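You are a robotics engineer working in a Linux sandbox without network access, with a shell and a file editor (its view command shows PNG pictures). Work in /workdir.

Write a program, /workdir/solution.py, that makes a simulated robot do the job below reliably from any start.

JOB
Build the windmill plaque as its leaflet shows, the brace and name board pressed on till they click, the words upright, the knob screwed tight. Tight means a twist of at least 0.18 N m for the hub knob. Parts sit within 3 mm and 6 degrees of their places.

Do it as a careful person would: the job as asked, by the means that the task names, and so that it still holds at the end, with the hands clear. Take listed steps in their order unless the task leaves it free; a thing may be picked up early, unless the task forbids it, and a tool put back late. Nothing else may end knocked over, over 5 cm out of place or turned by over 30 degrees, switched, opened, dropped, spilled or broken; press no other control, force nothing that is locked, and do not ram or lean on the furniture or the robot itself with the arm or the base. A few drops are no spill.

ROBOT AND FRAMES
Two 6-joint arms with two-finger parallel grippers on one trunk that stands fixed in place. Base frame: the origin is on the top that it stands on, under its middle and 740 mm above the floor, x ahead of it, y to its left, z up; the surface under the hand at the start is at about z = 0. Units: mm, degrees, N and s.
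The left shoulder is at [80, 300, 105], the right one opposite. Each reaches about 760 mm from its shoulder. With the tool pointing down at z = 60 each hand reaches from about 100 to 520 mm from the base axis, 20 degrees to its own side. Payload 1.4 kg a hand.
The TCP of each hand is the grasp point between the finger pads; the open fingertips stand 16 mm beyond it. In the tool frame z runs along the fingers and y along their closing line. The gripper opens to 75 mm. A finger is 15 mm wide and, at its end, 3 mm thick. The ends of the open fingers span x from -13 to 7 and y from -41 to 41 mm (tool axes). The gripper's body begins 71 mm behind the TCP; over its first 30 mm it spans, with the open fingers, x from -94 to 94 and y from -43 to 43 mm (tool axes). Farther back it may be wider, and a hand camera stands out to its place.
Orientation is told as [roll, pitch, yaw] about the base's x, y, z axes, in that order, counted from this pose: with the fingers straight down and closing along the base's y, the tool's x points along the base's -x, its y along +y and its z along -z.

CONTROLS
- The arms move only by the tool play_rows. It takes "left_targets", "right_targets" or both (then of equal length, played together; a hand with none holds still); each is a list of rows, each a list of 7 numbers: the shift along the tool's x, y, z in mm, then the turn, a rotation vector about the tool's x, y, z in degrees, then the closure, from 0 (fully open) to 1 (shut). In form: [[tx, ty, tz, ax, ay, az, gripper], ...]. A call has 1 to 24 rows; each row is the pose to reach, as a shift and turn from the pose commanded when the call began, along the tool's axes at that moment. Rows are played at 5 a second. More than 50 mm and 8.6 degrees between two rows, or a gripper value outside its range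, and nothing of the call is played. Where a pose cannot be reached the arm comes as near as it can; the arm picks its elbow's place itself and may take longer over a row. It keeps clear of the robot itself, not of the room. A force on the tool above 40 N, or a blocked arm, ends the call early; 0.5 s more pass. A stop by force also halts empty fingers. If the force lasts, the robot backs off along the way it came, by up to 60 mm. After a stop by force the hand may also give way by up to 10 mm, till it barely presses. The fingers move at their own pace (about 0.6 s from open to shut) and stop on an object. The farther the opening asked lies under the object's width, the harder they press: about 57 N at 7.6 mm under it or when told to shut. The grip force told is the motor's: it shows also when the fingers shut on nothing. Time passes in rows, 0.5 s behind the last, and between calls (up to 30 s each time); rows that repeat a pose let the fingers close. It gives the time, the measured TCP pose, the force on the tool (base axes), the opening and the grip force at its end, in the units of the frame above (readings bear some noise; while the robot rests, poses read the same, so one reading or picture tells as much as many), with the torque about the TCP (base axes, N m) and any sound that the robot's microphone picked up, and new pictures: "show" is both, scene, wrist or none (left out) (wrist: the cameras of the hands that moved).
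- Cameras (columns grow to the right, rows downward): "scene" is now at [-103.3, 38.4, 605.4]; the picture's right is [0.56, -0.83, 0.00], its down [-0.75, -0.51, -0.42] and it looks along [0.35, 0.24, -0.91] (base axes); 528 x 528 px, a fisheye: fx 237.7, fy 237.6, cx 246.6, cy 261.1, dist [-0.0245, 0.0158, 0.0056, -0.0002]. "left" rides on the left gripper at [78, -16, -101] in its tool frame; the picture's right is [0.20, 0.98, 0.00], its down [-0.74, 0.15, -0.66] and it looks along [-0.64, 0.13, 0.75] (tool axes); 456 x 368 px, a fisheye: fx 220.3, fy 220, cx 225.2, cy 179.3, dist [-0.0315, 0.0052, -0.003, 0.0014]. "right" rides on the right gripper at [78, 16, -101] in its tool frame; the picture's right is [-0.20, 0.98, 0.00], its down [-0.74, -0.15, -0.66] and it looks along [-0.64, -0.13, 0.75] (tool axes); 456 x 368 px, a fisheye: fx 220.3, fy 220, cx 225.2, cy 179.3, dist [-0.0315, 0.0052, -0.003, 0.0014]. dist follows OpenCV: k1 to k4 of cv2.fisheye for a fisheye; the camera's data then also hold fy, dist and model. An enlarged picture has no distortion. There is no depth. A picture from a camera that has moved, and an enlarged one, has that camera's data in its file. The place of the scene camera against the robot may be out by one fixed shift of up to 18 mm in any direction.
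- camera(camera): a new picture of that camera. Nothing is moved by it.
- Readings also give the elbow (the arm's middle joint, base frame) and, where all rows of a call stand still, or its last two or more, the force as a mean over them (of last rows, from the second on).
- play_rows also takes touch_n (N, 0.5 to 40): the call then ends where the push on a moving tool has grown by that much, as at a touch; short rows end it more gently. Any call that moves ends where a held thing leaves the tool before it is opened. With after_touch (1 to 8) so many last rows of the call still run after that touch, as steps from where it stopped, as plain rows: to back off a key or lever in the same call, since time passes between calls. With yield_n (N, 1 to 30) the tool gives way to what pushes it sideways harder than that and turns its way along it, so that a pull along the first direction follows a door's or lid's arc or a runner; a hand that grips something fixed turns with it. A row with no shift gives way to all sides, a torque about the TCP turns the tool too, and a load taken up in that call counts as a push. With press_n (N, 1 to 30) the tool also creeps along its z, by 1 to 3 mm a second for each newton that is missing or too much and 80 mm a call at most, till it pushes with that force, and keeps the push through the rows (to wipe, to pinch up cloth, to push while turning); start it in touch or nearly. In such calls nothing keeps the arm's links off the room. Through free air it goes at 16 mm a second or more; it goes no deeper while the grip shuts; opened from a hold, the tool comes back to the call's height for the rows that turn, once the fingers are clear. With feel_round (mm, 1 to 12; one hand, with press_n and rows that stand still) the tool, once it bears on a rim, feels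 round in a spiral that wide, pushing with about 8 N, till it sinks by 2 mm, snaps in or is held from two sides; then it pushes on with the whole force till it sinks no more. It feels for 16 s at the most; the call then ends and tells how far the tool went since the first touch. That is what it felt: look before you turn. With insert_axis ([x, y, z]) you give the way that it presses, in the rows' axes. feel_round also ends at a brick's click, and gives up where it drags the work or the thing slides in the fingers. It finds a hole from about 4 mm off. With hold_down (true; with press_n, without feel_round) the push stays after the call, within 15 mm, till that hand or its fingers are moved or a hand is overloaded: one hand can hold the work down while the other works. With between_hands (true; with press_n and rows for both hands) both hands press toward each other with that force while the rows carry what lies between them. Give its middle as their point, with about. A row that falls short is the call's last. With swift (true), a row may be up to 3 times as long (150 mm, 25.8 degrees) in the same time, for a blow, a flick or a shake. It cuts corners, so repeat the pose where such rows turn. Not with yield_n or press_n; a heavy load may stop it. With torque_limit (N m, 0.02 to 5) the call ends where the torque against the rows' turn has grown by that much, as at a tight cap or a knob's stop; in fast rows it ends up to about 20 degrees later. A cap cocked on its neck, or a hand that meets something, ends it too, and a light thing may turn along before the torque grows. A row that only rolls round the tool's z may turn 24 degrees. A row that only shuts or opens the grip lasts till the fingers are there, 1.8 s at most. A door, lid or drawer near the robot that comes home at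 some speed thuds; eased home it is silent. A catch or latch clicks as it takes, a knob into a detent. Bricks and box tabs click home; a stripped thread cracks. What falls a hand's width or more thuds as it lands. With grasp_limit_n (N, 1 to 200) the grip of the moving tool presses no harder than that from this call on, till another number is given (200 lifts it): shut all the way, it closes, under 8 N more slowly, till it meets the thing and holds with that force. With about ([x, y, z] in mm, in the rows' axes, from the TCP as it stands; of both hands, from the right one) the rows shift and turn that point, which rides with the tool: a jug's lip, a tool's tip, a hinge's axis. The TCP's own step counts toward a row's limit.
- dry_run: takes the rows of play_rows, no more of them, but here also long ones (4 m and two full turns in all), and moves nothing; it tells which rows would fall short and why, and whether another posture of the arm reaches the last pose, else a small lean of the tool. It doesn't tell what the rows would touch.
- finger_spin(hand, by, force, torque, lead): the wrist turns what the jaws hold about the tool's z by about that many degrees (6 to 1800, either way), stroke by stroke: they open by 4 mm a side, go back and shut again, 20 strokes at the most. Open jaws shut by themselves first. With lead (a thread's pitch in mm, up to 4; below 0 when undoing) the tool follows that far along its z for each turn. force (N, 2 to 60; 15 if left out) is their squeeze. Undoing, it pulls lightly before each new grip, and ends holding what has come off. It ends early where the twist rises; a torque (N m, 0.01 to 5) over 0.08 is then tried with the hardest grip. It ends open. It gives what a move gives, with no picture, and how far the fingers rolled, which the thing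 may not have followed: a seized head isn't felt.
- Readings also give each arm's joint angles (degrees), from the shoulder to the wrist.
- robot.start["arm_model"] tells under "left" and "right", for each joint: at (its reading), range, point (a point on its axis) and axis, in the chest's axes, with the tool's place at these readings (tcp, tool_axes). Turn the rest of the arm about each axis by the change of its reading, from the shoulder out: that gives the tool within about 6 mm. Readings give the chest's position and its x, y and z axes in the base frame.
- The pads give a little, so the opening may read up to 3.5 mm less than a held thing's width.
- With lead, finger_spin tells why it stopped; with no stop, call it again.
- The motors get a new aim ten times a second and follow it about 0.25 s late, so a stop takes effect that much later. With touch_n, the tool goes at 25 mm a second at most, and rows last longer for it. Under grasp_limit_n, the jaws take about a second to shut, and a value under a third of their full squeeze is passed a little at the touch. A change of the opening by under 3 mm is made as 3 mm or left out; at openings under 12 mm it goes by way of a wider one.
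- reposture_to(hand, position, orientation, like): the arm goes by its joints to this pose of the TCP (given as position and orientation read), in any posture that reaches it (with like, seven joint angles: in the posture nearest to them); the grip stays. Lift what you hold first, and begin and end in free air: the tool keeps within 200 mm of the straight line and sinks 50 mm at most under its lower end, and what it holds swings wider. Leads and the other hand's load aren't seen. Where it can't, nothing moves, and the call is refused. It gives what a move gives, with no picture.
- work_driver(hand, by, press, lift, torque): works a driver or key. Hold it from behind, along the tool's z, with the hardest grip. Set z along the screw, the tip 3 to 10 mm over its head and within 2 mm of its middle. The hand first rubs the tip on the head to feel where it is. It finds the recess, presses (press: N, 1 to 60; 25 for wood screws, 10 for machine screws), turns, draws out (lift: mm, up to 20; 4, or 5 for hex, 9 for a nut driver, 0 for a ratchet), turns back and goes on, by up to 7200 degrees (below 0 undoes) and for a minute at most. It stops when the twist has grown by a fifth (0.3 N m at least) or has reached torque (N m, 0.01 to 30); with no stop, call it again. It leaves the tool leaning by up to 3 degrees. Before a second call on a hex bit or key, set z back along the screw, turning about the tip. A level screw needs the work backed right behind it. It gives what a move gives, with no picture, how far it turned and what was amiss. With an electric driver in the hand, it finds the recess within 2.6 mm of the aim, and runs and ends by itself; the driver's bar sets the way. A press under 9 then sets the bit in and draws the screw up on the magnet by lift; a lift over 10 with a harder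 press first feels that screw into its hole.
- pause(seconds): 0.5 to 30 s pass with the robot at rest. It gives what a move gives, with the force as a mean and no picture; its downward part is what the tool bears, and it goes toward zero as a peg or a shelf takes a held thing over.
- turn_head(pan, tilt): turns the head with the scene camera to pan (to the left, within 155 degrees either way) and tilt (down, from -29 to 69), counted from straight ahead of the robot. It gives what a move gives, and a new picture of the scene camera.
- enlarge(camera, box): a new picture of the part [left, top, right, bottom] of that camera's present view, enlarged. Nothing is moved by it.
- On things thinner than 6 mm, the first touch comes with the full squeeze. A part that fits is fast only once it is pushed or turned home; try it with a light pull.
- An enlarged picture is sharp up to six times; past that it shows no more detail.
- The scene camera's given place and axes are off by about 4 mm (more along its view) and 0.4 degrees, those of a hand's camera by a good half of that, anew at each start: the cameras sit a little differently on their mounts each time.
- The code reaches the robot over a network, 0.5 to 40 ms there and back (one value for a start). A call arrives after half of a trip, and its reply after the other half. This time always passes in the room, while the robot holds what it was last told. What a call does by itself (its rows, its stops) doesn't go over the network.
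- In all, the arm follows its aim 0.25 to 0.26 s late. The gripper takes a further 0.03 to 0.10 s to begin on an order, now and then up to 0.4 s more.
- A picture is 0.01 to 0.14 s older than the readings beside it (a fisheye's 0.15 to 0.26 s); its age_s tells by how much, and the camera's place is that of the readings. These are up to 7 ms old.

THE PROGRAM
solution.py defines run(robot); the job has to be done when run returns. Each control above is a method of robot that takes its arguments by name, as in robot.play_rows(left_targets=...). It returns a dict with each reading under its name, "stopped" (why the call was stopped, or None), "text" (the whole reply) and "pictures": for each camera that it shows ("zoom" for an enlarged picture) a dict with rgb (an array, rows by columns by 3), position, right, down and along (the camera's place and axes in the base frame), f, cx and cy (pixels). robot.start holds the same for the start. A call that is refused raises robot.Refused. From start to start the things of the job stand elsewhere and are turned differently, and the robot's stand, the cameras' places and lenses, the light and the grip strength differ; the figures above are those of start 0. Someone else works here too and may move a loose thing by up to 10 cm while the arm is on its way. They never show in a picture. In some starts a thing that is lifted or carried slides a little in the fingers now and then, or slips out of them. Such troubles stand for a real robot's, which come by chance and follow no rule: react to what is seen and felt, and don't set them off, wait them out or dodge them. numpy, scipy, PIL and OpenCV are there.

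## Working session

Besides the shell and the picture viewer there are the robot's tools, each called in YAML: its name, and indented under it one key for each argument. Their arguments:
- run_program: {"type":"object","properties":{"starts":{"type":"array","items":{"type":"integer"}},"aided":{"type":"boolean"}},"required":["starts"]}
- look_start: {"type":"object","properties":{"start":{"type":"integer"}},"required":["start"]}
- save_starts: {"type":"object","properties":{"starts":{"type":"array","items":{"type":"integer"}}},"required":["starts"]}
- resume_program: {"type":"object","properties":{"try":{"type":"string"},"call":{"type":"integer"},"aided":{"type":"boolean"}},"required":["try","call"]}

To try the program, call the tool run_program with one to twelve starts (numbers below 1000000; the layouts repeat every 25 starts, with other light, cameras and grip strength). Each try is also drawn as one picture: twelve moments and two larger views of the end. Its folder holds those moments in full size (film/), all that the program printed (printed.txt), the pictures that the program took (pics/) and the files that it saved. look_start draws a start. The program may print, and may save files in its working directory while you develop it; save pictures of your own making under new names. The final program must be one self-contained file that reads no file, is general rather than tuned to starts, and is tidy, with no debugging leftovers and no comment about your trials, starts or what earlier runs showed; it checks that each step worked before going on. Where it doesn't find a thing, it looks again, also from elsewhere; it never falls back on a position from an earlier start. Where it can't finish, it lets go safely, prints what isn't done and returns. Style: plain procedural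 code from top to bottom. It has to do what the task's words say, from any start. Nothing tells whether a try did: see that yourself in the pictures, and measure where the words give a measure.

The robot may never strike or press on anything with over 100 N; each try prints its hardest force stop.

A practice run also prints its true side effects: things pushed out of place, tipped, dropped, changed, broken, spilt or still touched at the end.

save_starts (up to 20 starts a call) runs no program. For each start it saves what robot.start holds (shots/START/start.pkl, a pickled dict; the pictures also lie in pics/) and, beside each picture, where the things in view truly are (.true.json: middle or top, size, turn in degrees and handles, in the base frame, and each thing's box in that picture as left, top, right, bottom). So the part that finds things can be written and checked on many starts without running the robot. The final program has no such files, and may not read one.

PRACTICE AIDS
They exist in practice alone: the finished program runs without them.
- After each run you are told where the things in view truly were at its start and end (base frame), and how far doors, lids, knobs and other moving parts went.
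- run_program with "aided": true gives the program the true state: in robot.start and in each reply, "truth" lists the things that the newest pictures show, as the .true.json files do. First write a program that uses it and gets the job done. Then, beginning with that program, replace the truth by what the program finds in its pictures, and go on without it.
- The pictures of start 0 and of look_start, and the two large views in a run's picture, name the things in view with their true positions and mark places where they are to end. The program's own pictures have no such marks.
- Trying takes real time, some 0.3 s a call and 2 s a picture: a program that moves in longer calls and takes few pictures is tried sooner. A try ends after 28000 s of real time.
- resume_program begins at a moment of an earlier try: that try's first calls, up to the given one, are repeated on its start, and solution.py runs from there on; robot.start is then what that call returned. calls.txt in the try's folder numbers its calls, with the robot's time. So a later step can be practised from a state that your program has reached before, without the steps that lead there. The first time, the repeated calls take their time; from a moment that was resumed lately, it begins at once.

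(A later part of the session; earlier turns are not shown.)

```bash
cd /workdir && cat dev/src/70_hand.py dev/src/65_plan.py
```

```text
# ---------------------------------------------------------------- handling parts

def lookout(cell, hand, target, roll=0):
    """A pose from which the hand's camera has a free view of a point on the table, or None.

    With the hand rolled, the camera looks from the side.
    """
    arm, way = cell["arms"][hand], outward(hand, target)
    facing = shift(*target) @ turn(z=math.degrees(math.atan2(way[1], way[0])))
    solids = obstacles(cell, hand)
    for yaw, away, pitch in itertools.product((roll, 0), (150, 200, 260), (0, 10, 20, 30, 45)):
        tool = facing @ turn(y=-pitch) @ shift(z=away) @ turn(z=yaw) @ DOWN
        if tool[2, 3] > 130 and (joints := reach(arm, tool, 3.0)) is not None:
            if clearance(cell, swept_points(cell, hand, joints), solids) > 25 and permitted(cell, hand, tool):
                return tool
    return None


def go_and_see(cell, target, roll=0):
    """Takes the nearer hand that can to where it sees a point on the table; gives that hand, or None."""
    for hand in HANDS if target[1] > 0 else HANDS[::-1]:
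        tool = lookout(cell, hand, target, roll)
        if tool is not None:
            travel(cell, hand, tool)
            return hand
    return None


def survey(cell):
    """Looks over the table with the scene camera, the arms drawn back."""
    for hand in HANDS:
        rest(cell, hand)
    if "mat" not in cell:
        find_mat(cell, scene_shot(cell, [330.0, 0.0]))
    middle = cell["mat"]["pose"][:3, 3]
    shot = scene_shot(cell, middle)
    wide = shot["pics"][0]
    for y in (0, -330, 330):
        shot["pics"].append(close_up(cell, "scene", wide, [middle + [-70, y, 0]], 105))
    tiles = shot["pics"][1:]
    shot["pics"] = shot["pics"][:2]
    fit(shot, [thing("rim", cell["mat"]["pose"], FIXED, MAT_RIM)], rough=[shot, shot])
    if not cell["mounted"]:
        find_plaque(cell, shot)
    for tile in tiles:
        notice(cell, shot, {**tile, "pose": shot["pose"]})


def get_bearings(cell, hand):
    """Finds the camera's place on the hand, and the arm's error."""
    target = cell["plaque"]["pose"][:3, 3]
    for pull in (0, 60, 120, 180, 240):
        tool = lookout(cell, hand, target - pull * outward(hand, target))
        if tool is not None:
            break
    cell["arms"][hand]["closure"] = 0.0
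    travel(cell, hand, tool)
    shot = wrist_shot(cell, hand)
    mount = cell["arms"][hand]["mount"]
    tips = carry(shot["pose"] @ inv(mount), [[0, -42, 16], [0, 42, 16], [-30, 0, -20]])
    shot["pics"].append(close_up(cell, hand, shot["pics"][0], tips))
    find_fingers(cell, shot)
    shot = look(cell, hand)
    cell["arms"][hand]["knows its way"] = True
    notice(cell, shot, shot["pics"][0])


def hunt(cell, kind):
    """Looks at the places that are unseen or unexplained, from several sides, till a part of this kind is found."""
    unseen_by = cell["unseen"]
    points = surroundings(cell)[0] + 3.0 * np.moveaxis(np.indices(unseen_by[PAINT[kind]].shape), 0, 2)
    floor = ground(cell, np.dstack([points, 0 * points[..., 0]]))
    for roll, least in ((0, 0.4), (75, 0.04), (-75, 0.4)):
        weights = np.select([floor == MAT_TOP, floor < MAT_TOP], [1.0, 0.3], 0.5 * (PAINT[kind] != "white"))
        for _ in range(30):
            if any(part["kind"] == kind for part in cell["loose"]):
                return
            interest = cv2.GaussianBlur((unseen_by[PAINT[kind]] + 0.05 * sum(unseen_by.values())) * weights, (0, 0), 14)
            if interest.max() < least:
                break
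            target = points[np.unravel_index(interest.argmax(), interest.shape)]
            note("hunt", kind, roll, target, float(interest.max()))  # dbg
            weights[np.linalg.norm(points - target, axis=2) < 85] = 0.0
            if hand := go_and_see(cell, np.r_[target, MAT_TOP], roll):
                shot = look(cell, hand)
                notice(cell, shot, shot["pics"][0])
    unseen_by[PAINT[kind]][:] = 1.0
    survey(cell)
    raise Trouble(f"no {kind} is to be found")


def ends_shown(shot, part):
    """How plainly a part ends where it should; a bar that has slid along its length still fits its long sides."""
    pic = shot["pics"][-1]
    edge = outline(pic, part["body"], part["pose"], shot["blockers"], 2.0)
    ends = edge["rim"] & (np.abs(unit(edge["across"]) @ part["pose"][:3, 0]) > 0.4)
    return likeness(pic, edge, 3)[ends].max(axis=1).mean() if ends.sum() > 15 else 1.0


def holes_shown(shot, part):
    """How plainly a leg's holes show where they should be."""
    pic = shot["pics"][-1]
    edge = outline(pic, part["body"], part["pose"], shot["blockers"], 2.0)
    holes = edge["paint"] == "hole"
    return np.minimum(contrast(pic, edge, 2)[holes].max(axis=1), 8.0).sum() / 8 / max(holes.sum(), 1)


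def square_shown(shot, part):
    """How much the wheel's boss differs from its own colour just where its square hole should be."""
    pic = shot["pics"][-1]
    grid = np.mgrid[-13:13:0.3, -13:13:0.3].reshape(2, -1).T
    points = carry(part["pose"], at_height(grid, BOSS_TOP))
    radius = np.where(unseen(pic, points, shot["blockers"]), 0.0, np.linalg.norm(grid, axis=1))
    colours = sample(pic["rgb"], project(pic, points)[None])[0]
    face, ring = (11 < radius) & (radius < 12.7), (7.5 < radius) & (radius < 10.2)
    if face.sum() < 50:
        return 0.0
    own = np.median(colours[face], axis=0)
    difference = np.minimum(np.linalg.norm(colours[ring] - own, axis=1), 0.6 * np.linalg.norm(own))
    return likeness_of(np.abs(grid[ring]).max(axis=1) < 7.35, difference)


def words_shown(shot, part):
    """How like its words the name board's face is."""
    pic = shot["pics"][-1]
    ink = np.array([[letter == "#" for letter in row] for row in WORDS])
    y, x = np.mgrid[6:-7:-2, -52.25:52:1.5]
    points = carry(part["pose"], at_height(np.c_[x.ravel(), y.ravel()], BAR_HEIGHT))
    shown = ~unseen(pic, points, shot["blockers"])
    colours = sample(cv2.GaussianBlur(pic["rgb"], (0, 0), 1.0), project(pic, points[shown])[None])[0] + 5
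    return likeness_of(ink.ravel()[shown], colours[:, 1] / colours[:, 0])


def likeness_of(first, second):
    return np.corrcoef(first, second)[0, 1] if len(first) > 50 and first.std() * second.std() > 0 else 0.0


FACING = {"leg": holes_shown, "wheel": square_shown, "name board": words_shown}


def set_facing(shot, part):
    """Tells which way round a part lies where its outline does not; gives how sure that is."""
    kind = part["kind"]
    if kind not in FACING:
        return 1.0
    other = {**part, "pose": part["pose"] @ turn(z=PERIOD[kind])}
    lead = part.get("facing", 0.0) + FACING[kind](shot, part) - FACING[kind](shot, other)
    note("facing", kind, FACING[kind](shot, part), FACING[kind](shot, other))  # dbg
    if lead < 0:
        part["pose"] = other["pose"]
    part["facing"] = abs(lead)
    return part["facing"]


def suspect(cell, place, radius):
    """Marks the table around a place as worth a look."""
    for paint, interest in cell["unseen"].items():
        row, column = (np.asarray(place[:2]) - surroundings(cell)[0]) / 3
        cv2.circle(interest, (round(column), round(row)), round(radius / 3), 5.0, -1)


def examine(cell, hand, part):
    """Looks closely at a part. Gives its pose as the hand has to go for it; raises Trouble if it is not there."""
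    shot = look(cell, hand, corners_of(part))
    keep("examine", cell, shot, part)  # dbg
    kind, before, others = part["kind"], part["pose"], [cell["plaque"], *cell["mounted"]]
    rough = before
    if "examined" not in part:
        notice(cell, shot, shot["pics"][0])
        near = [other for other in cell["loose"]
                if other["kind"] == kind and math.dist(other["pose"][:3, 3], before[:3, 3]) < 25]
        strike(cell, part, *near[:1])
        cell["loose"].append(part)
        rough = near[0]["pose"] if near else before
    if "examined" not in part or on_a_step(cell, kind, rough):
        part.update(fit_lying(cell, shot, kind, rough, others))
    floor = ground(cell, carry(part["pose"], SKIN[kind])).max()
    if lean(part["pose"]) < 2 and abs(part["pose"][2, 3] - floor) < 2.5:
        part.update(pose=level(part["pose"], floor), spread=spread(2, 2, 0.15, 0.1, 0.1, 2))
    else:
        part["spread"] = spread(2, 2, 1.5, 3, 3, 2)
    seen = {**shot, "pics": [dict(pic) for pic in shot["pics"]]}
    fit(seen, [part], others, [part])
    note("examined", kind, part["pose"][:3, 3], heading(part["pose"]), lean(part["pose"]), part["seen"], part["match"], gap(shot["pose"], seen["pose"]))  # dbg
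    note("ends", kind, ends_shown(seen, part))  # dbg
    if not sure(part, 0.5) or ends_shown(seen, part) < 0.3:
        strike(cell, part)
        suspect(cell, before[:3, 3], 130)
        notice(cell, shot, shot["pics"][0])
        raise Trouble(f"the {kind} is not where it was seen")
    set_facing(seen, part)
    part["examined"] = True
    return shot["pose"] @ inv(seen["pose"]) @ part["pose"]


def see_load(cell, hand, shot):
    """Finds how the part sits in the fingers: as it was taken, or else slid and turned between the pads."""
    keep("see_load", cell, shot)  # dbg
    arm = cell["arms"][hand]
    kind, tool = arm["load"], shot["pose"] @ inv(arm["mount"])
    view = {**shot, "spread": FIXED, "blockers": shot["blockers"][:-1]}
    pads, pose, trials = tool @ shift(*FINGERTIP - 5 * UP), tool @ arm["first grip"], []
    for doubt in (spread(0.7, 0.5, 0.5, 1.0, 1.2, 1.0), spread(6, 1, 4, 5, 9, 3)):
        trials.append(thing(kind, pose, spread_about(pads, doubt, pose)))
        fit(view, trials[-1:], [cell["plaque"], *cell["mounted"]], trials[-1:])
        if sure(trials[-1], 0.8):
            break
    load = max(trials, key=lambda trial: trial["match"] + 0.12 * (trial is trials[0]))
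    note("load", kind, [(t["seen"], round(t["match"], 2)) for t in trials], gap(arm["first grip"], inv(tool) @ load["pose"]))  # dbg
    if trials[0]["seen"] < 30 and not sure(trials[0], 0.7):
        return
    if not sure(load, 0.4):
        raise Trouble(f"the {kind} does not sit in the fingers")
    arm["grip"] = inv(tool) @ load["pose"]
    if load is not trials[0]:
        arm["first grip"] = arm["grip"]


def holds(cell, hand, kind):
    return -6 < width_now(cell, hand) - HOLDS[kind][0] < 4


def check_held(cell, hand, kind=None):
    kind = kind or cell["arms"][hand]["load"]
    if not holds(cell, hand, kind):
        raise Trouble(f"the {kind} is not in the {hand} hand")


def pick(cell, hand, part, grip):
    """Takes a part that has been examined, and lifts it a little."""
    arm, kind = cell["arms"][hand], part["kind"]
    glide(cell, hand, over(arm, part["pose"] @ inv(grip), 25.0))
    before = part["pose"]
    tool = examine(cell, hand, part) @ inv(grip)
    if np.linalg.norm(gap(before, part["pose"])[3:]) > 9 or part.get("facing", 1.0) < 0.25:
        raise Trouble(f"it is not sure how the {kind} lies")
    points = carry(tool, gripper_points(width_now(cell, hand)))
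    tool = shift(z=max(0.0, (ground(cell, points) + 1.0 - points[:, 2]).max())) @ tool
    settle(cell, hand, over(arm, tool, 15.0), 2.0)
    settle(cell, hand, tool, 1.5)
    pose = examine(cell, hand, part)
    offset = gap(grip, inv(tool_now(cell, hand)) @ pose)
    if np.linalg.norm(offset[:3]) > 2.5:
        settle(cell, hand, pose @ inv(grip), 1.5)
        pose = examine(cell, hand, part)
        offset = gap(grip, inv(tool_now(cell, hand)) @ pose)
    set_fingers(cell, hand, 0.0)
    strike(cell, part)
    arm["load"] = kind
    arm["grip"] = arm["first grip"] = nudged(grip, offset * [1, 0, 1, 0, 1, kind == "wheel"])
    note("picked", kind, offset, width_now(cell, hand))  # dbg
    check_held(cell, hand)
    glide(cell, hand, leaning_out(arm, shift(z=35) @ tool), 10.0)
    check_held(cell, hand)


def let_go(cell, hand, kind):
    """Eases off, opens the fingers a little and draws them back."""
    arm, tool = cell["arms"][hand], tool_now(cell, hand)
    glide(cell, hand, tool, trust=0.0)
    set_fingers(cell, hand, HOLDS[kind][0] + GAPE)
    glide(cell, hand, over(arm, tool, 22.0), 8.0)
    glide(cell, hand, over(arm, tool))


def put_down(cell, hand, spot):
    arm = cell["arms"][hand]
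    part = {**thing(arm["load"], spot, LYING), "merit": 0.0, "sharp": 0.0, "relayed": True}
    travel(cell, hand, over(arm, spot @ inv(arm["grip"]), 30.0))
    check_held(cell, hand)
    see_load(cell, hand, look(cell, hand))
    settle(cell, hand, shift(z=8) @ spot @ inv(arm["grip"]), 2.0)
    glide(cell, hand, shift(z=-1.0) @ spot @ inv(arm["grip"]), 5.0, 0.0)
    cell["loose"].append(part)
    arm["load"] = None
    let_go(cell, hand, part["kind"])


def spot_for_load(cell, hand):
    """A free spot where the hand can put its load down, or None."""
    arm = cell["arms"][hand]
    solids = obstacles(cell, hand)
    for _, spot in free_spots(cell, {"kind": arm["load"]}):
        tool = spot @ inv(arm["grip"])
        if lifting_effort(arm, tool) < 15 and crowding(cell, hand, arm["load"], tool, solids) < 15:
            return spot
    return None


def recover(cell, hand):
    """After trouble: draws the hand up, and puts down what it still holds."""
    arm = cell["arms"][hand]
    if arm["resting"]:
        return
    tool = tool_now(cell, hand)
    if arm["load"] and not holds(cell, hand, arm["load"]):
        suspect(cell, tool[:3, 3], 150)
        arm["load"] = None
    if not arm["load"]:
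        set_fingers(cell, hand, max(width_now(cell, hand) + 10, FULL_OPENING * (1 - arm["closure"])))
    glide(cell, hand, leaning_out(arm, shift(z=np.clip(ground(cell, tool[:3, 3]) + 110 - tool[2, 3], 0, 60)) @ tool), 10.0)
    if arm["load"]:
        spot = spot_for_load(cell, hand)
        if spot is None:
            raise Trouble(f"there is no room to put the {arm['load']} down")
        put_down(cell, hand, spot)


# ---------------------------------------------------------------- planning grips
#
# A grip is the pose of a part in the tool's axes.

# For each kind: its width, the fingertips' height over its bottom, and the (x, heading, cost) of each hold on it.
ROUND = [(0.0, yaw, 0.0) for yaw in range(0, 360, 30)]
SAIL_HOLDS = [(-22.0, 0.0, 0.0), (-15.0, 180.0, 3.0)]
HOLDS = {"leg": (14.0, 2.0, [(-30.0, 0.0, 0.0), (-30.0, 180.0, 3.0), (15.0, 0.0, 8.0), (15.0, 180.0, 8.0)]),
         "brace": (14.0, 2.0, [(0.0, 0.0, 0.0), (0.0, 180.0, 0.0)]),
         "name board": (28.0, 2.0, [(0.0, 0.0, 0.0), (0.0, 180.0, 0.0)]),
         "wheel": (55.0, 6.5, [(0.0, yaw + 22.5, 0.0) for yaw in range(0, 360, 45)]),
         "red sail": (10.0, 2.0, SAIL_HOLDS), "silver sail": (10.0, 2.0, SAIL_HOLDS),
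         "cover": (56.0, 2.0, ROUND), "knob": (28.0, 7.0, ROUND)}
HOVER = 50.0
GAPE = 12.0


def grips_for(kind):
    """All (cost, grip): the tool may slant about the fingers' closing line, and lean a little across it."""
    width, height, holds = HOLDS[kind]
    fingertip = FINGERTIP * [kind != "knob", 1, 1]
    opened = np.vstack([gripper_points(width + extra) for extra in (7, 14)])
    grips = []
    for (x, yaw, cost), slant, tip in itertools.product(holds, (0, 12, -12, 24, -24, 32, -32), (0, 7, -7)):
        lift = 6.4 * abs(math.sin(math.radians(slant))) + (width / 2 + 8) * abs(math.sin(math.radians(tip)))
        tool = shift(x, 0, height + lift) @ turn(z=yaw) @ DOWN @ turn(y=slant) @ turn(x=tip) @ shift(*-fingertip)
        room = distance(carry(tool, opened), BODY[kind], np.eye(4))
        if room > 0.9:
            grips.append((cost + slant ** 2 / 60 + 3.0 * abs(tip) + 4 * max(0.0, 2.5 - room), inv(tool)))
    return sorted(grips, key=lambda entry: entry[0])


GRIPS = {kind: grips_for(kind) for kind in PARTS}


def over(arm, tool, height=HOVER):
    """The pose from which the tool comes down to this one."""
    return leaning_out(arm, shift(*height * unit(UP - tool[:3, 2])) @ tool, 24)


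def effort(arm, tools):
    """What it costs to bring the tool to these poses: more near the joints' limits and with the arm stretched."""
    joints = []
    for tool in tools:
        joints.append(reach(arm, tool, 2.5))
        if joints[-1] is None:
            return math.inf
    margins = np.min([slack(arm, each) for each in joints], axis=0)
    stretch = max(0.0, 50 - min(each[2] for each in joints))
    return (np.maximum(12 - margins, 0) ** 2).sum() / 8 + (stretch / 8) ** 2 + abs(joints[0][5]) / 60


def lifting_effort(arm, tool):
    return effort(arm, [tool, shift(z=20) @ tool])


def permitted(cell, hand, tool, *on_the_way):
    """Whether the robot lets the tool go to a pose; it keeps its fingers, as they stand, well clear of its body."""
    if tool[0, 3] > 270:
        return True
    arm, other = cell["arms"][hand], cell["arms"][OTHER[hand]]
    told = told_for(arm, tool)
    key = hand, round(width_now(cell, hand) / 5), *np.rint(gap(DOWN, told) / 3)
    if key not in cell["permits"]:
        between = np.linspace(joints_aimed_at(cell, hand), readings_for(arm, tool), 5)[1:-1]
        poses = [chain(hand, joints)[2] for joints in between] + [told_for(arm, pose) for pose in on_the_way]
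        poses += [shift(-4, y, -2) @ told for y in (3, -3)]
        aside = [chain(OTHER[hand], resting_joints(OTHER[hand]))[2]] * len(poses)
        reply = act(cell, "dry_run", **rows_for(arm, poses), **rows_for(other, aside))
        note("dry", hand, tool[:3, 3], reply["text"][:150])  # dbg
        cell["permits"][key] = max(short_rows(reply, hand), default=0) <= len(between)
    return cell["permits"][key]


def crowding(cell, hand, kind, tool, solids):
    """What it costs that the opened hand comes near other things on its last way down."""
    above = over(cell["arms"][hand], tool)
    if above is None:
        return math.inf
    opening = HOLDS[kind][0] + GAPE
    points, shut = gripper_points(opening), gripper_points(HOLDS[kind][0])
    fingers = np.vstack([points[points[:, 2] > -20], shut[shut[:, 2] > -20]])
    rest_of_hand = points[points[:, 2] <= -20]
    poses = [tool, *line(tool, above, 17.0)]
    near = clearance(cell, np.vstack([carry(pose, fingers) for pose in poses]), solids, 8.0)
    bulk = np.vstack([carry(pose, rest_of_hand) for pose in poses])
    screw = carry(cell["plaque"]["pose"], [[HUB_X, 0.0, SCREW_TOP]])
    tips = carry(tool, fingers)
    near = min(near, clearance(cell, bulk, solids[1:], 14.0) - 6, distance(screw, gripper_body(opening), tool) - 3,
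               (bulk[:, 2] - ground(cell, bulk)).min() - 10)
    sunk = max(0.0, (ground(cell, tips) + 1.0 - tips[:, 2]).max())
    if near < -1 or sunk > 5 or not permitted(cell, hand, tool, above):
        return math.inf
    return max(0.0, 4 - near) ** 2 + 2 * sunk


def picking_costs(cell, hand, part):
    """What each grip on a lying part costs; one that has failed before costs more."""
    costs = []
    for cost, grip in GRIPS[part["kind"]]:
        tool = part["pose"] @ inv(grip)
        cost += sum(2 + 15 * (np.linalg.norm(gap(failed, tool)) < 11) for failed in cell["failed"][hand])
        costs.append(cost + effort(cell["arms"][hand], [tool]))
    return np.array(costs)


def mounting_costs(cell, hand, kind, seat, wanted):
    """What each of the wanted grips costs at a seat; the knob needs room to be turned."""
    pose = cell["plaque"]["pose"] @ seat
    poses = [pose, shift(z=LEAD[kind] + 8) @ pose]
    if kind == "knob":
        poses += [shift(z=THREAD) @ pose @ turn(z=share * FIRST_STROKE) for share in (0.5, 1.0)]
    return np.array([effort(cell["arms"][hand], (pose @ inv(grip) for pose in poses)) if want else math.inf
                     for want, (_, grip) in zip(wanted, GRIPS[kind])])


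def cheapest(cell, kind, options, limit=math.inf):
    """The cheapest of the options (cost, hand, grip's number, poses of the part, details) once crowding counts."""
    best = limit, None
    for option in sorted(options, key=lambda option: option[0]):
        cost, hand, number, stays = option[:4]
        if cost >= best[0]:
            break
        for pose, solids in stays:
            cost += crowding(cell, hand, kind, pose @ inv(GRIPS[kind][number][1]), solids) if cost < best[0] else 0
        if cost < best[0]:
            best = cost, option
    return best


def direct_plan(cell, part, seats):
    """(cost, hand, grip, seat) for the best way to take a part straight to one of the seats."""
    kind, options = part["kind"], []
    for hand in HANDS:
        solids = obstacles(cell, hand, [part])
        costs = picking_costs(cell, hand, part)
        for seat in seats:
            stays = [(part["pose"], solids), (cell["plaque"]["pose"] @ seat, solids)]
            total = costs + mounting_costs(cell, hand, kind, seat, np.isfinite(costs))
            options += [(cost, hand, number, stays, seat) for number, cost in enumerate(total)]
    cost, option = cheapest(cell, kind, options)
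    return (cost, option[1], GRIPS[kind][option[2]][1], option[4]) if option else (math.inf, None, None, None)


def free_spots(cell, part):
    """Level poses between the arms in which the part could be put down with room around it, the best first."""
    kind, (stand, _, *solids), spots = part["kind"], obstacles(cell, "left", [part]), []
    middle = cell["plaque"]["pose"][1, 3] / 4
    for x, y in itertools.product(range(100, 460, 30), range(-360, 361, 30)):
        spot = shift(x, y, ground(cell, np.array([x, y, 0.0])))
        cost = math.hypot(x - 220, y - middle) / 40 + 2 * (spot[2, 3] < 1)
        if spot[2, 3] <= MAT_TOP:
            spots.append((cost, spot))
    for cost, spot in sorted(spots, key=lambda entry: entry[0]):
        for yaw in range(0, 360 if PERIOD[kind] > 90 else 1, 30):
            pose = spot @ turn(z=yaw)
            if (not on_a_step(cell, kind, pose, 14.0)
                    and clearance(cell, carry(pose, SKIN[kind]), [stand, *solids], 20.0) > 16):
                yield cost, pose


def relay_plan(cell, part, seats):
    """(cost, hand, grip, spot) for the best way to put a part where a hand can take it on to one of the seats."""
    kind = part["kind"]
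    own = np.array([cost for cost, _ in GRIPS[kind]])
    picks, places = [], []
    for hand in HANDS:
        solids = obstacles(cell, hand, [part])
        first = picking_costs(cell, hand, part)
        last = own + np.min([mounting_costs(cell, hand, kind, seat, own < 30) for seat in seats], axis=0)
        for number in np.argsort(first)[:12]:
            if math.isfinite(first[number]):
                grip = GRIPS[kind][number][1]
                picks.append((first[number] + crowding(cell, hand, kind, part["pose"] @ inv(grip), solids), hand, grip))
        places += [(last[number], hand, GRIPS[kind][number][1]) for number in np.argsort(last)[:8]]
    picks, places = (sorted(entries, key=lambda entry: entry[0])[:8] for entries in (picks, places))
    best = math.inf, None, None, None
    for spot_cost, pose in free_spots(cell, part) if picks else ():
        if spot_cost + picks[0][0] + places[0][0] + 3 >= best[0]:
            break
        chosen = [min(((cost + lifting_effort(cell["arms"][hand], pose @ inv(grip)), hand, grip)
                       for cost, hand, grip in entries), key=lambda entry: entry[0]) for entries in (picks, places)]
        cost = spot_cost + chosen[0][0] + chosen[1][0]
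        for _, hand, grip in chosen:
            if cost < best[0]:
                cost += crowding(cell, hand, kind, pose @ inv(grip), obstacles(cell, hand, [part]))
        if cost < best[0]:
            best = cost, chosen[0][1], chosen[0][2], pose
    return best


def turning_plan(cell, part, angles):
    """(hand, grip, angle) for turning a part on the hub; the fewer strokes of that angle it takes, the better."""
    kind, options = part["kind"], []
    for hand in HANDS:
        solids = obstacles(cell, hand, [part])
        for number, cost in enumerate(picking_costs(cell, hand, part)):
            strain = 0.0
            for angle in angles if math.isfinite(cost) else ():
                turned = part["pose"] @ turn(z=angle)
                strain = max(strain, lifting_effort(cell["arms"][hand], turned @ inv(GRIPS[kind][number][1])))
                stays = [(part["pose"], solids), (turned, solids)]
                options.append((cost + strain + 2400 / abs(angle), hand, number, stays, angle))
    _, option = cheapest(cell, kind, options)
    if option is None:
        raise Trouble(f"no hand can turn the {kind}")
    note("turning", kind, _, option[1], option[4], lean(GRIPS[kind][option[2]][1] @ DOWN))  # dbg
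    return option[1], GRIPS[kind][option[2]][1], option[4]
```

```bash
cd /workdir && cat dev/src/60_move.py dev/src/55_find.py
```

```text
# ---------------------------------------------------------------- moving

def rows_for(arm, poses):
    rows = [[*gap(np.eye(4), inv(arm["aim"]) @ pose).tolist(), arm["closure"]] for pose in poses]
    return {arm["hand"] + "_targets": rows}


def short_rows(reply, hand):
    """The numbers of the rows that fell short, or that would."""
    listed = re.search(hand + r" hand (?:out of reach|would fall short).*?row ([\d, ]+)", reply["text"])
    return [int(number) for number in re.findall(r"\d+", listed[1])] if listed else []


def play(cell, hand, poses, trust=math.inf, **options):
    """Plays poses as the readings should tell them.

    The arm trails its command: what the readings miss the last pose by is made up for in later moves, as far as it
    is trusted to be no touch. With no trust, a touch is expected and a stop is no trouble.
    """
    arm, goal = cell["arms"][hand], poses[-1]
    travelled = np.linalg.norm(gap(arm["aim"], goal) * [1, 1, 1, 3, 3, 3])
    for _ in range(len(poses) // 20 + 6):
        reply = act(cell, "play_rows", **rows_for(arm, poses[:20]), **options)
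        short = short_rows(reply, hand)
        arm["aim"] = told_tool(reply, hand) if reply["stopped"] or short else poses[:20][-1]
        if reply["stopped"]:
            note("stopped", reply["stopped"], reply[hand + "_force"])  # dbg
            if trust:
                raise Trouble(f"the {hand} arm was stopped")
            return reply
        if short: note("short", hand, short, len(poses), re.search("out of reach.*", reply["text"])[0][50:150])  # dbg
        poses = poses[short[0] if short else 20:]
        if not poses:
            break
        poses[:1] = line(arm["aim"], poses[0], 35.0)
    miss = gap(arm["aim"], told_tool(reply, hand))
    size = np.linalg.norm(miss[:3]) + 1e-6
    arm["aim"] = nudged(arm["aim"], miss * min(1.0, trust / size, 1.0 if size > 3 else 0.35 + travelled / 120))
    note("lag", hand, miss, len(poses))  # dbg
    if (short or poses) and trust and math.dist(arm["aim"][:3, 3], goal[:3, 3]) > 25:
        raise Trouble(f"the {hand} arm does not reach")
    return reply


def told_for(arm, tool):
    joints = None if tool is None else readings_for(arm, tool)
    if joints is None:
        raise Trouble(f"the {arm['hand']} arm does not reach")
    return chain(arm["hand"], joints)[2]


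def line(start, end, stride):
    step = gap(start, end)
    count = math.ceil(max(np.linalg.norm(step[:3]) / stride, np.linalg.norm(step[3:]) / 5, 1))
    return [nudged(start, step * (i + 1) / count) for i in range(count)]


def glide(cell, hand, tool, stride=15.0, trust=math.inf, **options):
    """Moves the tool straight to a true pose."""
    arm = cell["arms"][hand]
    poses = line(arm["aim"], told_for(arm, tool), stride)
    return play(cell, hand, poses + poses[-1:], trust, **options)


def settle(cell, hand, tool, within=1.2):
    """Glides to a pose near other things, and again till the readings agree."""
    for _ in range(4):
        glide(cell, hand, tool, 8.0, 0.8)
        miss = np.linalg.norm(gap(tool_now(cell, hand), tool) * [1, 1, 0.6, 1, 1, 1])
        if miss < within:
            return
    if miss > 4:
        raise Trouble(f"the {hand} arm does not get there")


def set_fingers(cell, hand, opening):
    arm = cell["arms"][hand]
    arm["closure"] = float(np.clip(1 - opening / FULL_OPENING, 0, 1))
    play(cell, hand, [arm["aim"]] * 3, 0.0)


def slack(arm, joints):
    """How far each joint is from its limits, as read and in truth; a stretched arm's wrist has the least room."""
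    error = arm["error"][:6].copy()
    error[3] = max(0.0, error[1:4].sum()) * np.interp(joints[2], [35, 70], [2.0, 1.0])
    return np.minimum(JOINT_HIGH - joints - np.maximum(error, 0), joints - JOINT_LOW + np.minimum(error, 0))


def reach(arm, tool, margin=0.0):
    """The joint readings for a true pose, if they keep this margin to their limits."""
    joints = readings_for(arm, tool)
    return joints if joints is not None and slack(arm, joints).min() > margin else None


def outward(hand, point):
    return unit((np.asarray(point) - [60.0, 300.0 * SIDE[hand], 0.0]) * [1, 1, 0])


def leaning_out(arm, tool, most=45):
    """The pose itself, or else the nearest one within reach that points farther out; None if there is none."""
    way = outward(arm["hand"], tool[:3, 3])
    for angle in range(0, most + 1, 3):
        pose = nudged(tool, angle * np.r_[-0.7 * way, np.cross(way, UP)])
        if reach(arm, pose, 2.0) is not None:
            return pose
    return None


def obstacles(cell, hand, but=()):
    """All solids (body, pose) that the hand may meet: first the stand, then the other arm, then the things."""
    robot = stand_pieces(cell), arm_pieces(cell, OTHER[hand], resting_joints(OTHER[hand]))
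    things = [cell["plaque"], cell["leaflet"], *cell["mounted"], *cell["loose"]]
    return [*[(shape(pieces), np.eye(4)) for pieces in robot],
            *[(item["body"], item["pose"]) for item in things if not any(item is other for other in but)]]


def clearance(cell, points, solids, most=30.0):
    """How near points come to the solids, and to the border of the room that is known to be free."""
    low, high = surroundings(cell)
    border = min((points[:, 1] - low[1]).min() + 50, (high[0] - points[:, 0]).min() + 90)
    return min(border, *[distance(points, body, pose, most) for body, pose in solids])


def swept_points(cell, hand, joints):
    """Points all over the hand, its load and the elbow at these joint readings."""
    arm = cell["arms"][hand]
    points = gripper_points(max(width_now(cell, hand), FULL_OPENING * (1 - arm["closure"])))
    if arm["load"]:
        points = np.vstack([points, carry(arm["grip"], SKIN[arm["load"]])])
    elbow = carry(base_error(arm["error"]), chain(hand, joints + arm["error"][:6])[0][2])
    return np.vstack([carry(tool_at(arm, joints), points), elbow + at_height(circle(75, sides=8), 0)])


def joint_path(hand, stops, stride=30.0):
    """Joint angles along straight lines between the stops, at most a row apart."""
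    path = [stops[0]]
    for start, end in zip(stops, stops[1:]):
        poses = [chain(hand, joints)[2] for joints in np.linspace(start, end, 7)]
        steps = np.array([gap(*pair) for pair in zip(poses, poses[1:])])
        longest = max(np.linalg.norm(steps[:, :3], axis=1).max() / stride, np.linalg.norm(steps[:, 3:], axis=1).max() / 6)
        path += list(np.linspace(start, end, math.ceil(6 * longest + 0.01) + 1)[1:])
    return path


def route(cell, hand, start, end):
    """The stops of the lowest path between two sets of joint readings that keeps clear of everything.

    It may come about as near to the stand as its ends are.
    """
    arm, (stand, *solids) = cell["arms"][hand], obstacles(cell, hand)
    leeway = 10 - min(distance(swept_points(cell, hand, joints), *stand, 10.0) for joints in (start, end))

    def room(joints):
        points = swept_points(cell, hand, joints)
        return min(clearance(cell, points, solids, 18.0), distance(points, *stand, 18.0) + leeway,
                   (points[:, 2] - ground(cell, points)).min() - 12)

    def raised(joints, height, pull):
        tool = tool_at(arm, joints)
        way = outward(hand, tool[:3, 3])
        radius = (tool[:2, 3] - [60.0, 300.0 * SIDE[hand]]) @ way[:2]
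        pose = leaning_out(arm, shift(*height * UP + pull * (260 - radius) * way) @ tool)
        return joints if pose is None else readings_for(arm, pose)

    wanted = np.clip(min(room(start), room(end)) - 1, 6.0, 15.0)
    rise = tool_at(arm, end)[2, 3] - tool_at(arm, start)[2, 3]
    routes = []
    for height, pull in ((None, 0), (0, 0), (25, 0), (50, 0), (80, 0), (50, 1), (110, 0), (110, 1)):
        across = [start, end]
        if height is not None:
            heights = height + max(rise, 0), height + max(-rise, 0)
            across = [raised(start, heights[0], 0), raised(start, heights[0], pull),
                      raised(end, heights[1], pull), raised(end, heights[1], 0)]
        routes.append((min(room(joints) for joints in joint_path(hand, across, 18.0)), [start, *across, end]))
        if routes[-1][0] >= wanted:
            break
    least, stops = max(routes, key=lambda entry: entry[0])
    note("route", hand, len(routes), least, wanted)  # dbg
    if least < 2:
        raise Trouble(f"the {hand} arm has no free way")
    return stops


def follow(cell, hand, stops):
    stops = [stops[0]] + [end for start, end in zip(stops, stops[1:]) if np.abs(end - start).max() > 0.01]
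    poses = [chain(hand, joints)[2] for joints in joint_path(hand, stops)]
    play(cell, hand, poses[1:] + poses[-1:] * 2)


def joints_aimed_at(cell, hand):
    joints = joints_for(hand, cell["arms"][hand]["aim"])
    return joints_now(cell, hand) if joints is None else joints


def travel(cell, hand, tool):
    """Takes the tool to a true pose, over what is in between; the other arm makes room first."""
    rest(cell, OTHER[hand])
    arm = cell["arms"][hand]
    end = None if tool is None else reach(arm, tool)
    if end is None:
        raise Trouble(f"the {hand} arm does not reach")
    arm["resting"] = False
    follow(cell, hand, route(cell, hand, joints_aimed_at(cell, hand), end))


def resting_joints(hand):
    swing = 15.0 if hand == "left" else -10.0
    tool = shift(60.0, 300.0 * SIDE[hand], 160.0) @ turn(z=swing) @ shift(195.0) @ turn(y=-4) @ DOWN
    return joints_for(hand, tool)


def rest(cell, hand):
    arm = cell["arms"][hand]
    if not arm["resting"]:
        stops = joints_aimed_at(cell, hand), resting_joints(hand)
        follow(cell, hand, route(cell, hand, *stops) if "plaque" in cell else stops)
        arm["resting"] = True


# ---------------------------------------------------------------- finding the things on the table

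def surroundings(cell):
    """The corners of the part of the table that the work is kept to."""
    middle = cell["mat"]["pose"][:2, 3]
    return np.array([-70.0, middle[1] - 620]), middle + [270, 600]


def in_the_way(cell, shot, paint):
    """What hides a loose part of this colour in the shot, or cannot be told from it."""
    plaque = cell["plaque"]
    return [*shot["blockers"], (cell["leaflet"]["body"], cell["leaflet"]["pose"], 6.0),
            (plaque["body"] if paint == "white" else FITTINGS, plaque["pose"], 2.5),
            *[(part["body"], part["pose"], 2.5) for part in cell["mounted"]]]


def on_a_step(cell, kind, pose, margin=4.0):
    points = carry(pose, SKIN[kind])
    return np.ptp(ground(cell, points + margin * unit(points - points.mean(axis=0)))) > 1


def nearest_rim(cell, place):
    """Of the nearest edge of the mat or the plaque: how far ahead it is, the way out over it, and its height."""
    rims = []
    for board, half in ((cell["mat"]["pose"], MAT_HALF), (cell["plaque"]["pose"], PLAQUE_HALF)):
        local = carry(inv(board), place)[:2]
        axis = np.argmax(np.abs(local) - half)
        rims.append((half[axis] - abs(local[axis]), np.sign(local[axis]) * board[:3, axis], board[2, 3]))
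    return min(rims, key=lambda rim: abs(rim[0]))


def ways_to_lie(cell, kind, pose):
    """How a part may lie about this pose: level, or tipped over the edge of the mat or the plaque that it is on."""
    flat = level(pose, ground(cell, pose[:3, 3]))
    if not on_a_step(cell, kind, flat):
        return [thing(kind, flat, spread(2.5, 2.5, 0.3, 0.5, 0.5, 4))]
    heights = ground(cell, carry(flat, 1.2 * SKIN[kind]))
    ahead, way, z = nearest_rim(cell, pose[:3, 3])
    top = level(pose, z)
    hinge = shift(*top[:3, 3] + ahead * way)
    parts = [thing(kind, level(pose, z), spread(3, 3, 0.3, 0.5, 0.5, 4)) for z in np.unique(heights)]
    for angle in (6, 12, 22, 32, 42):
        tipped = hinge @ turn(*angle * np.cross(UP, way)) @ inv(hinge) @ top
        sunk = heights.min() - carry(tipped, SKIN[kind])[:, 2].min()
        if abs(sunk) < 5:
            parts.append(thing(kind, shift(z=sunk) @ tipped, spread(3, 3, 1.5, 4, 4, 4)))
    return parts + [thing(kind, pose, spread(3, 3, 1.5, 4, 4, 4))] * (lean(pose) > 2)


def fit_lying(cell, shot, kind, pose, others):
    """A part fitted from a rough pose."""
    trials = ways_to_lie(cell, kind, pose)
    for trial in trials:
        fit({**shot, "spread": FIXED}, [trial], others, [trial])
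        points = carry(trial["pose"], SKIN[kind])
        trial["sunk"] = (ground(cell, points - 4 * unit(points - points.mean(axis=0))) - points[:, 2]).max() > 4
    return max(trials, key=lambda trial: trial["match"] - 0.04 * (lean(trial["pose"]) > 2) - 0.3 * trial["sunk"])


def appraise(cell, shot, pic, part):
    """Notes how well a part's colour fills its outline, how much of it shows, and the area that this explains."""
    blockers = in_the_way(cell, shot, PAINT[part["kind"]])
    part["fill"], part["shown"], area, _ = search(pic, part["kind"], [part["pose"]], 3, blockers)
    part["merit"], part["sharp"] = part["fill"] * area, sharpness(pic, part["pose"][:3, 3])
    return part


def identify(cell, shot, pic, place, kinds, radius=30):
    """The part of one of these kinds that the picture shows around a place, or None."""
    blockers = in_the_way(cell, shot, PAINT[kinds[0]])
    ahead, way, z = nearest_rim(cell, place)
    stances = [shift(*place[:2], ground(cell, place))]
    if abs(ahead) < 30:
        stances += [shift(*place[:2], z - 1) @ turn(*angle * np.cross(UP, way)) for angle in (15, 30)]
    guesses = []
    for kind in kinds:
        yaws = range(0, PERIOD[kind], 5 if kind == "wheel" else 10)
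        poses = [stance @ turn(z=yaw) for stance in stances for yaw in yaws]
        score, shown, area, pose = search(pic, kind, poses, radius, blockers)
        note("guess", kind, pose[:2, 3], round(score, 2), round(shown, 2))  # dbg
        if shown > 0.6 and score > 0.12 * shown:
            guesses.append((score * area, kind, pose))
    others = [cell["plaque"], *cell["mounted"]]
    parts = [appraise(cell, shot, pic, fit_lying(cell, shot, kind, pose, others))
             for _, kind, pose in sorted(guesses, key=lambda guess: -guess[0])[:2]]
    for part in parts: note("fitted", part["kind"], part["pose"][:3, 3], heading(part["pose"]), lean(part["pose"]), part["seen"], part["match"], part["fill"], part["shown"], part["merit"])  # dbg
    parts = [part for part in parts if sure(part, 0.5) and part["fill"] > max(0.2, 1 - part["match"]) * part["shown"]]
    return max(parts, key=lambda part: part["merit"], default=None)


def footprint(part, eye, low, size, cell):
    return shadow(part["body"], part["pose"], eye, low, size, 15.0, cell) > 0.3


def notice(cell, shot, pic):
    """Notes the loose parts that the picture shows, and strikes off those that it should show but does not."""
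    keep("notice", cell, shot, pic)  # dbg
    view, eye = {**shot, "pics": [pic]}, pic["pose"][:3, 3]
    low, high = surroundings(cell)
    size = 3.0
    for paint in ("black", "red", "white"):
        points, pixels, known = top_view(pic, low, high, 15.0, size, in_the_way(cell, shot, paint))
        free = (sample(pic["paints"][paint], pixels) > 0.5) & known
        cell["unseen"][paint] = np.where(known, 0.0, cell["unseen"][paint])
        noted = [(part, footprint(part, eye, low, known.shape, size))
                 for part in cell["loose"] if PAINT[part["kind"]] == paint]
        for part, own in noted:
            if known[own].sum() > 0.9 * own.sum() and sharpness(pic, part["pose"][:3, 3]) > 0.8 * part["sharp"]:
                appraise(cell, shot, pic, part)
            if known[own].sum() > 0.5 * own.sum() and free[own].sum() < 0.15 * known[own].sum():
                note("gone", part["kind"], part["pose"][:3, 3])  # dbg
                strike(cell, part)
        kinds = [kind for kind in PARTS if PAINT[kind] == paint]
        solid = cv2.morphologyEx(free.astype(np.uint8), cv2.MORPH_OPEN, np.ones((2, 2), np.uint8))
        _, blobs, sizes, _ = cv2.connectedComponentsWithStats(grown(solid, 1).astype(np.uint8))
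        for blob in 1 + np.argsort(-sizes[1:, cv2.CC_STAT_AREA]):
            while 300 < (left := (blobs == blob) & free).sum() * size ** 2 < 12000:
                middle = (points[left].min(axis=0) + points[left].max(axis=0)) / 2
                part = identify(cell, view, pic, middle, kinds, 20 + np.ptp(points[left], axis=0).max() / 4)
                own = part and footprint(part, eye, low, known.shape, size)
                if not part or (own & left).sum() * size ** 2 < 200:
                    cell["unseen"][paint][left] = 20.0
                    break
                free &= grown(own, 3) == 0
                rivals = [other for other, area in noted if (area & own).sum() > 0.15 * min(area.sum(), own.sum())]
                if all(part["merit"] > (0.9 if part["sharp"] > 0.8 * rival["sharp"] else 1.4) * rival["merit"]
                       for rival in rivals):
                    strike(cell, *rivals)
                    cell["loose"].append(part)


def strike(cell, *parts):
    cell["loose"] = [other for other in cell["loose"] if not any(other is part for part in parts)]


def find_board(pic, kind, poses, radius, blockers):
    """The mat, the plaque or the leaflet, roughly."""
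    score, shown, _, pose = search(pic, kind, poses, radius, blockers, 5.0)
    note("board", kind, pose[:2, 3], heading(pose), score, shown)  # dbg
    if score < 0.25 * shown or shown < 0.25:
        raise Trouble(f"the {kind} is not to be seen")
    return thing(kind, pose, spread(6, 6, 0.05, 0.02, 0.02, 2.5))


def scene_shot(cell, towards):
    pan = math.degrees(math.atan2(towards[1], towards[0] + 350))
    pic = picture(act(cell, "turn_head", pan=pan, tilt=60.0)["pictures"]["scene"], cell["gains"]["scene"])
    return {"pics": [pic], "pose": pic["pose"], "blockers": robot_blockers(cell, HANDS),
            "spread": spread(10, 10, 10, 0.4, 0.4, 0.4)}


def find_mat(cell, shot):
    """Fits the mat; that fixes the frame in which all else is placed."""
    keep("find_mat", cell, shot)  # dbg
    pic = shot["pics"][0]
    poses = [shift(330, 0, MAT_TOP) @ turn(z=yaw) for yaw in range(-30, 31, 3)]
    mat = find_board(pic, "mat", poses, 350, shot["blockers"])
    view = {**shot, "pics": [dict(pic)], "spread": spread(0.1, 0.1, 10, 0.3, 0.3, 0.01)}
    rim = thing("rim", mat["pose"], mat["spread"], MAT_RIM)
    fit(view, [rim], rough=[rim, view, rim])
    note("mat", rim["pose"][:2, 3], heading(rim["pose"]), rim["seen"], rim["match"])  # dbg
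    if not sure(rim, 0.4):
        raise Trouble("the mat's edges are not to be seen")
    cell["mat"] = thing("mat", level(rim["pose"], MAT_TOP), FIXED)


def find_plaque(cell, shot):
    """Finds the bare plaque and the leaflet in the scene camera's wide and enlarged pictures."""
    keep("find_plaque", cell, shot)  # dbg
    mat, wide, close = dict(cell["mat"]), *shot["pics"]
    leaflet = find_board(wide, "leaflet", [mat["pose"] @ shift(MAT_HALF[0] + 30, 0, -MAT_TOP)], 40, shot["blockers"])
    poses = [level(mat["pose"], PLAQUE_TOP) @ turn(z=yaw) for yaw in range(0, 180, 4)]
    rough = find_board(wide, "plaque", poses, 200, [*shot["blockers"], (leaflet["body"], leaflet["pose"], 10.0)])
    view = {**shot, "pics": [close], "spread": FIXED}
    trials = [{**rough, "pose": rough["pose"] @ turn(z=yaw)} for yaw in (0, 180)]
    for trial in trials:
        fit(view, [trial], rough=[trial, trial])
        hub = carry(trial["pose"], at_height(circle(14, HUB_X), HUB_TOP / 2))
        trial["hub"] = sample(close["paints"]["white"], project(close, hub)[None]).mean()
    plaque = min(trials, key=lambda trial: trial["hub"])
    leaflet["spread"] = spread(15, 20, 0.05, 0.02, 0.02, 2)
    fit({**shot, "spread": FIXED}, [leaflet], rough=[leaflet, leaflet])
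    before = shot["pose"]
    shot["spread"] = spread(3, 6, 5, 0.3, 0.3, 0.3)
    fit(shot, [mat], [plaque], [shot], reaches=(3,))
    plaque.update(pose=level(shot["pose"] @ inv(before) @ plaque["pose"], PLAQUE_TOP),
                  spread=spread(3, 3, 0.05, 0.02, 0.02, 1))
    shot["spread"] = spread(3, 3, 5, 0.3, 0.3, 0.3)
    fit(shot, [mat, plaque], rough=[plaque], reaches=(5, 4, 3, 3))
    note("plaque", plaque["pose"][:2, 3], heading(plaque["pose"]), plaque["match"], [t["hub"] for t in trials], mat["match"], "leaflet", leaflet["pose"][:2, 3], leaflet["match"])  # dbg
    if not sure(plaque, 0.3):
        raise Trouble("the plaque is not to be seen")
    cell["plaque"], cell["leaflet"] = plaque, leaflet
    set_plaque(cell, plaque["pose"])
```

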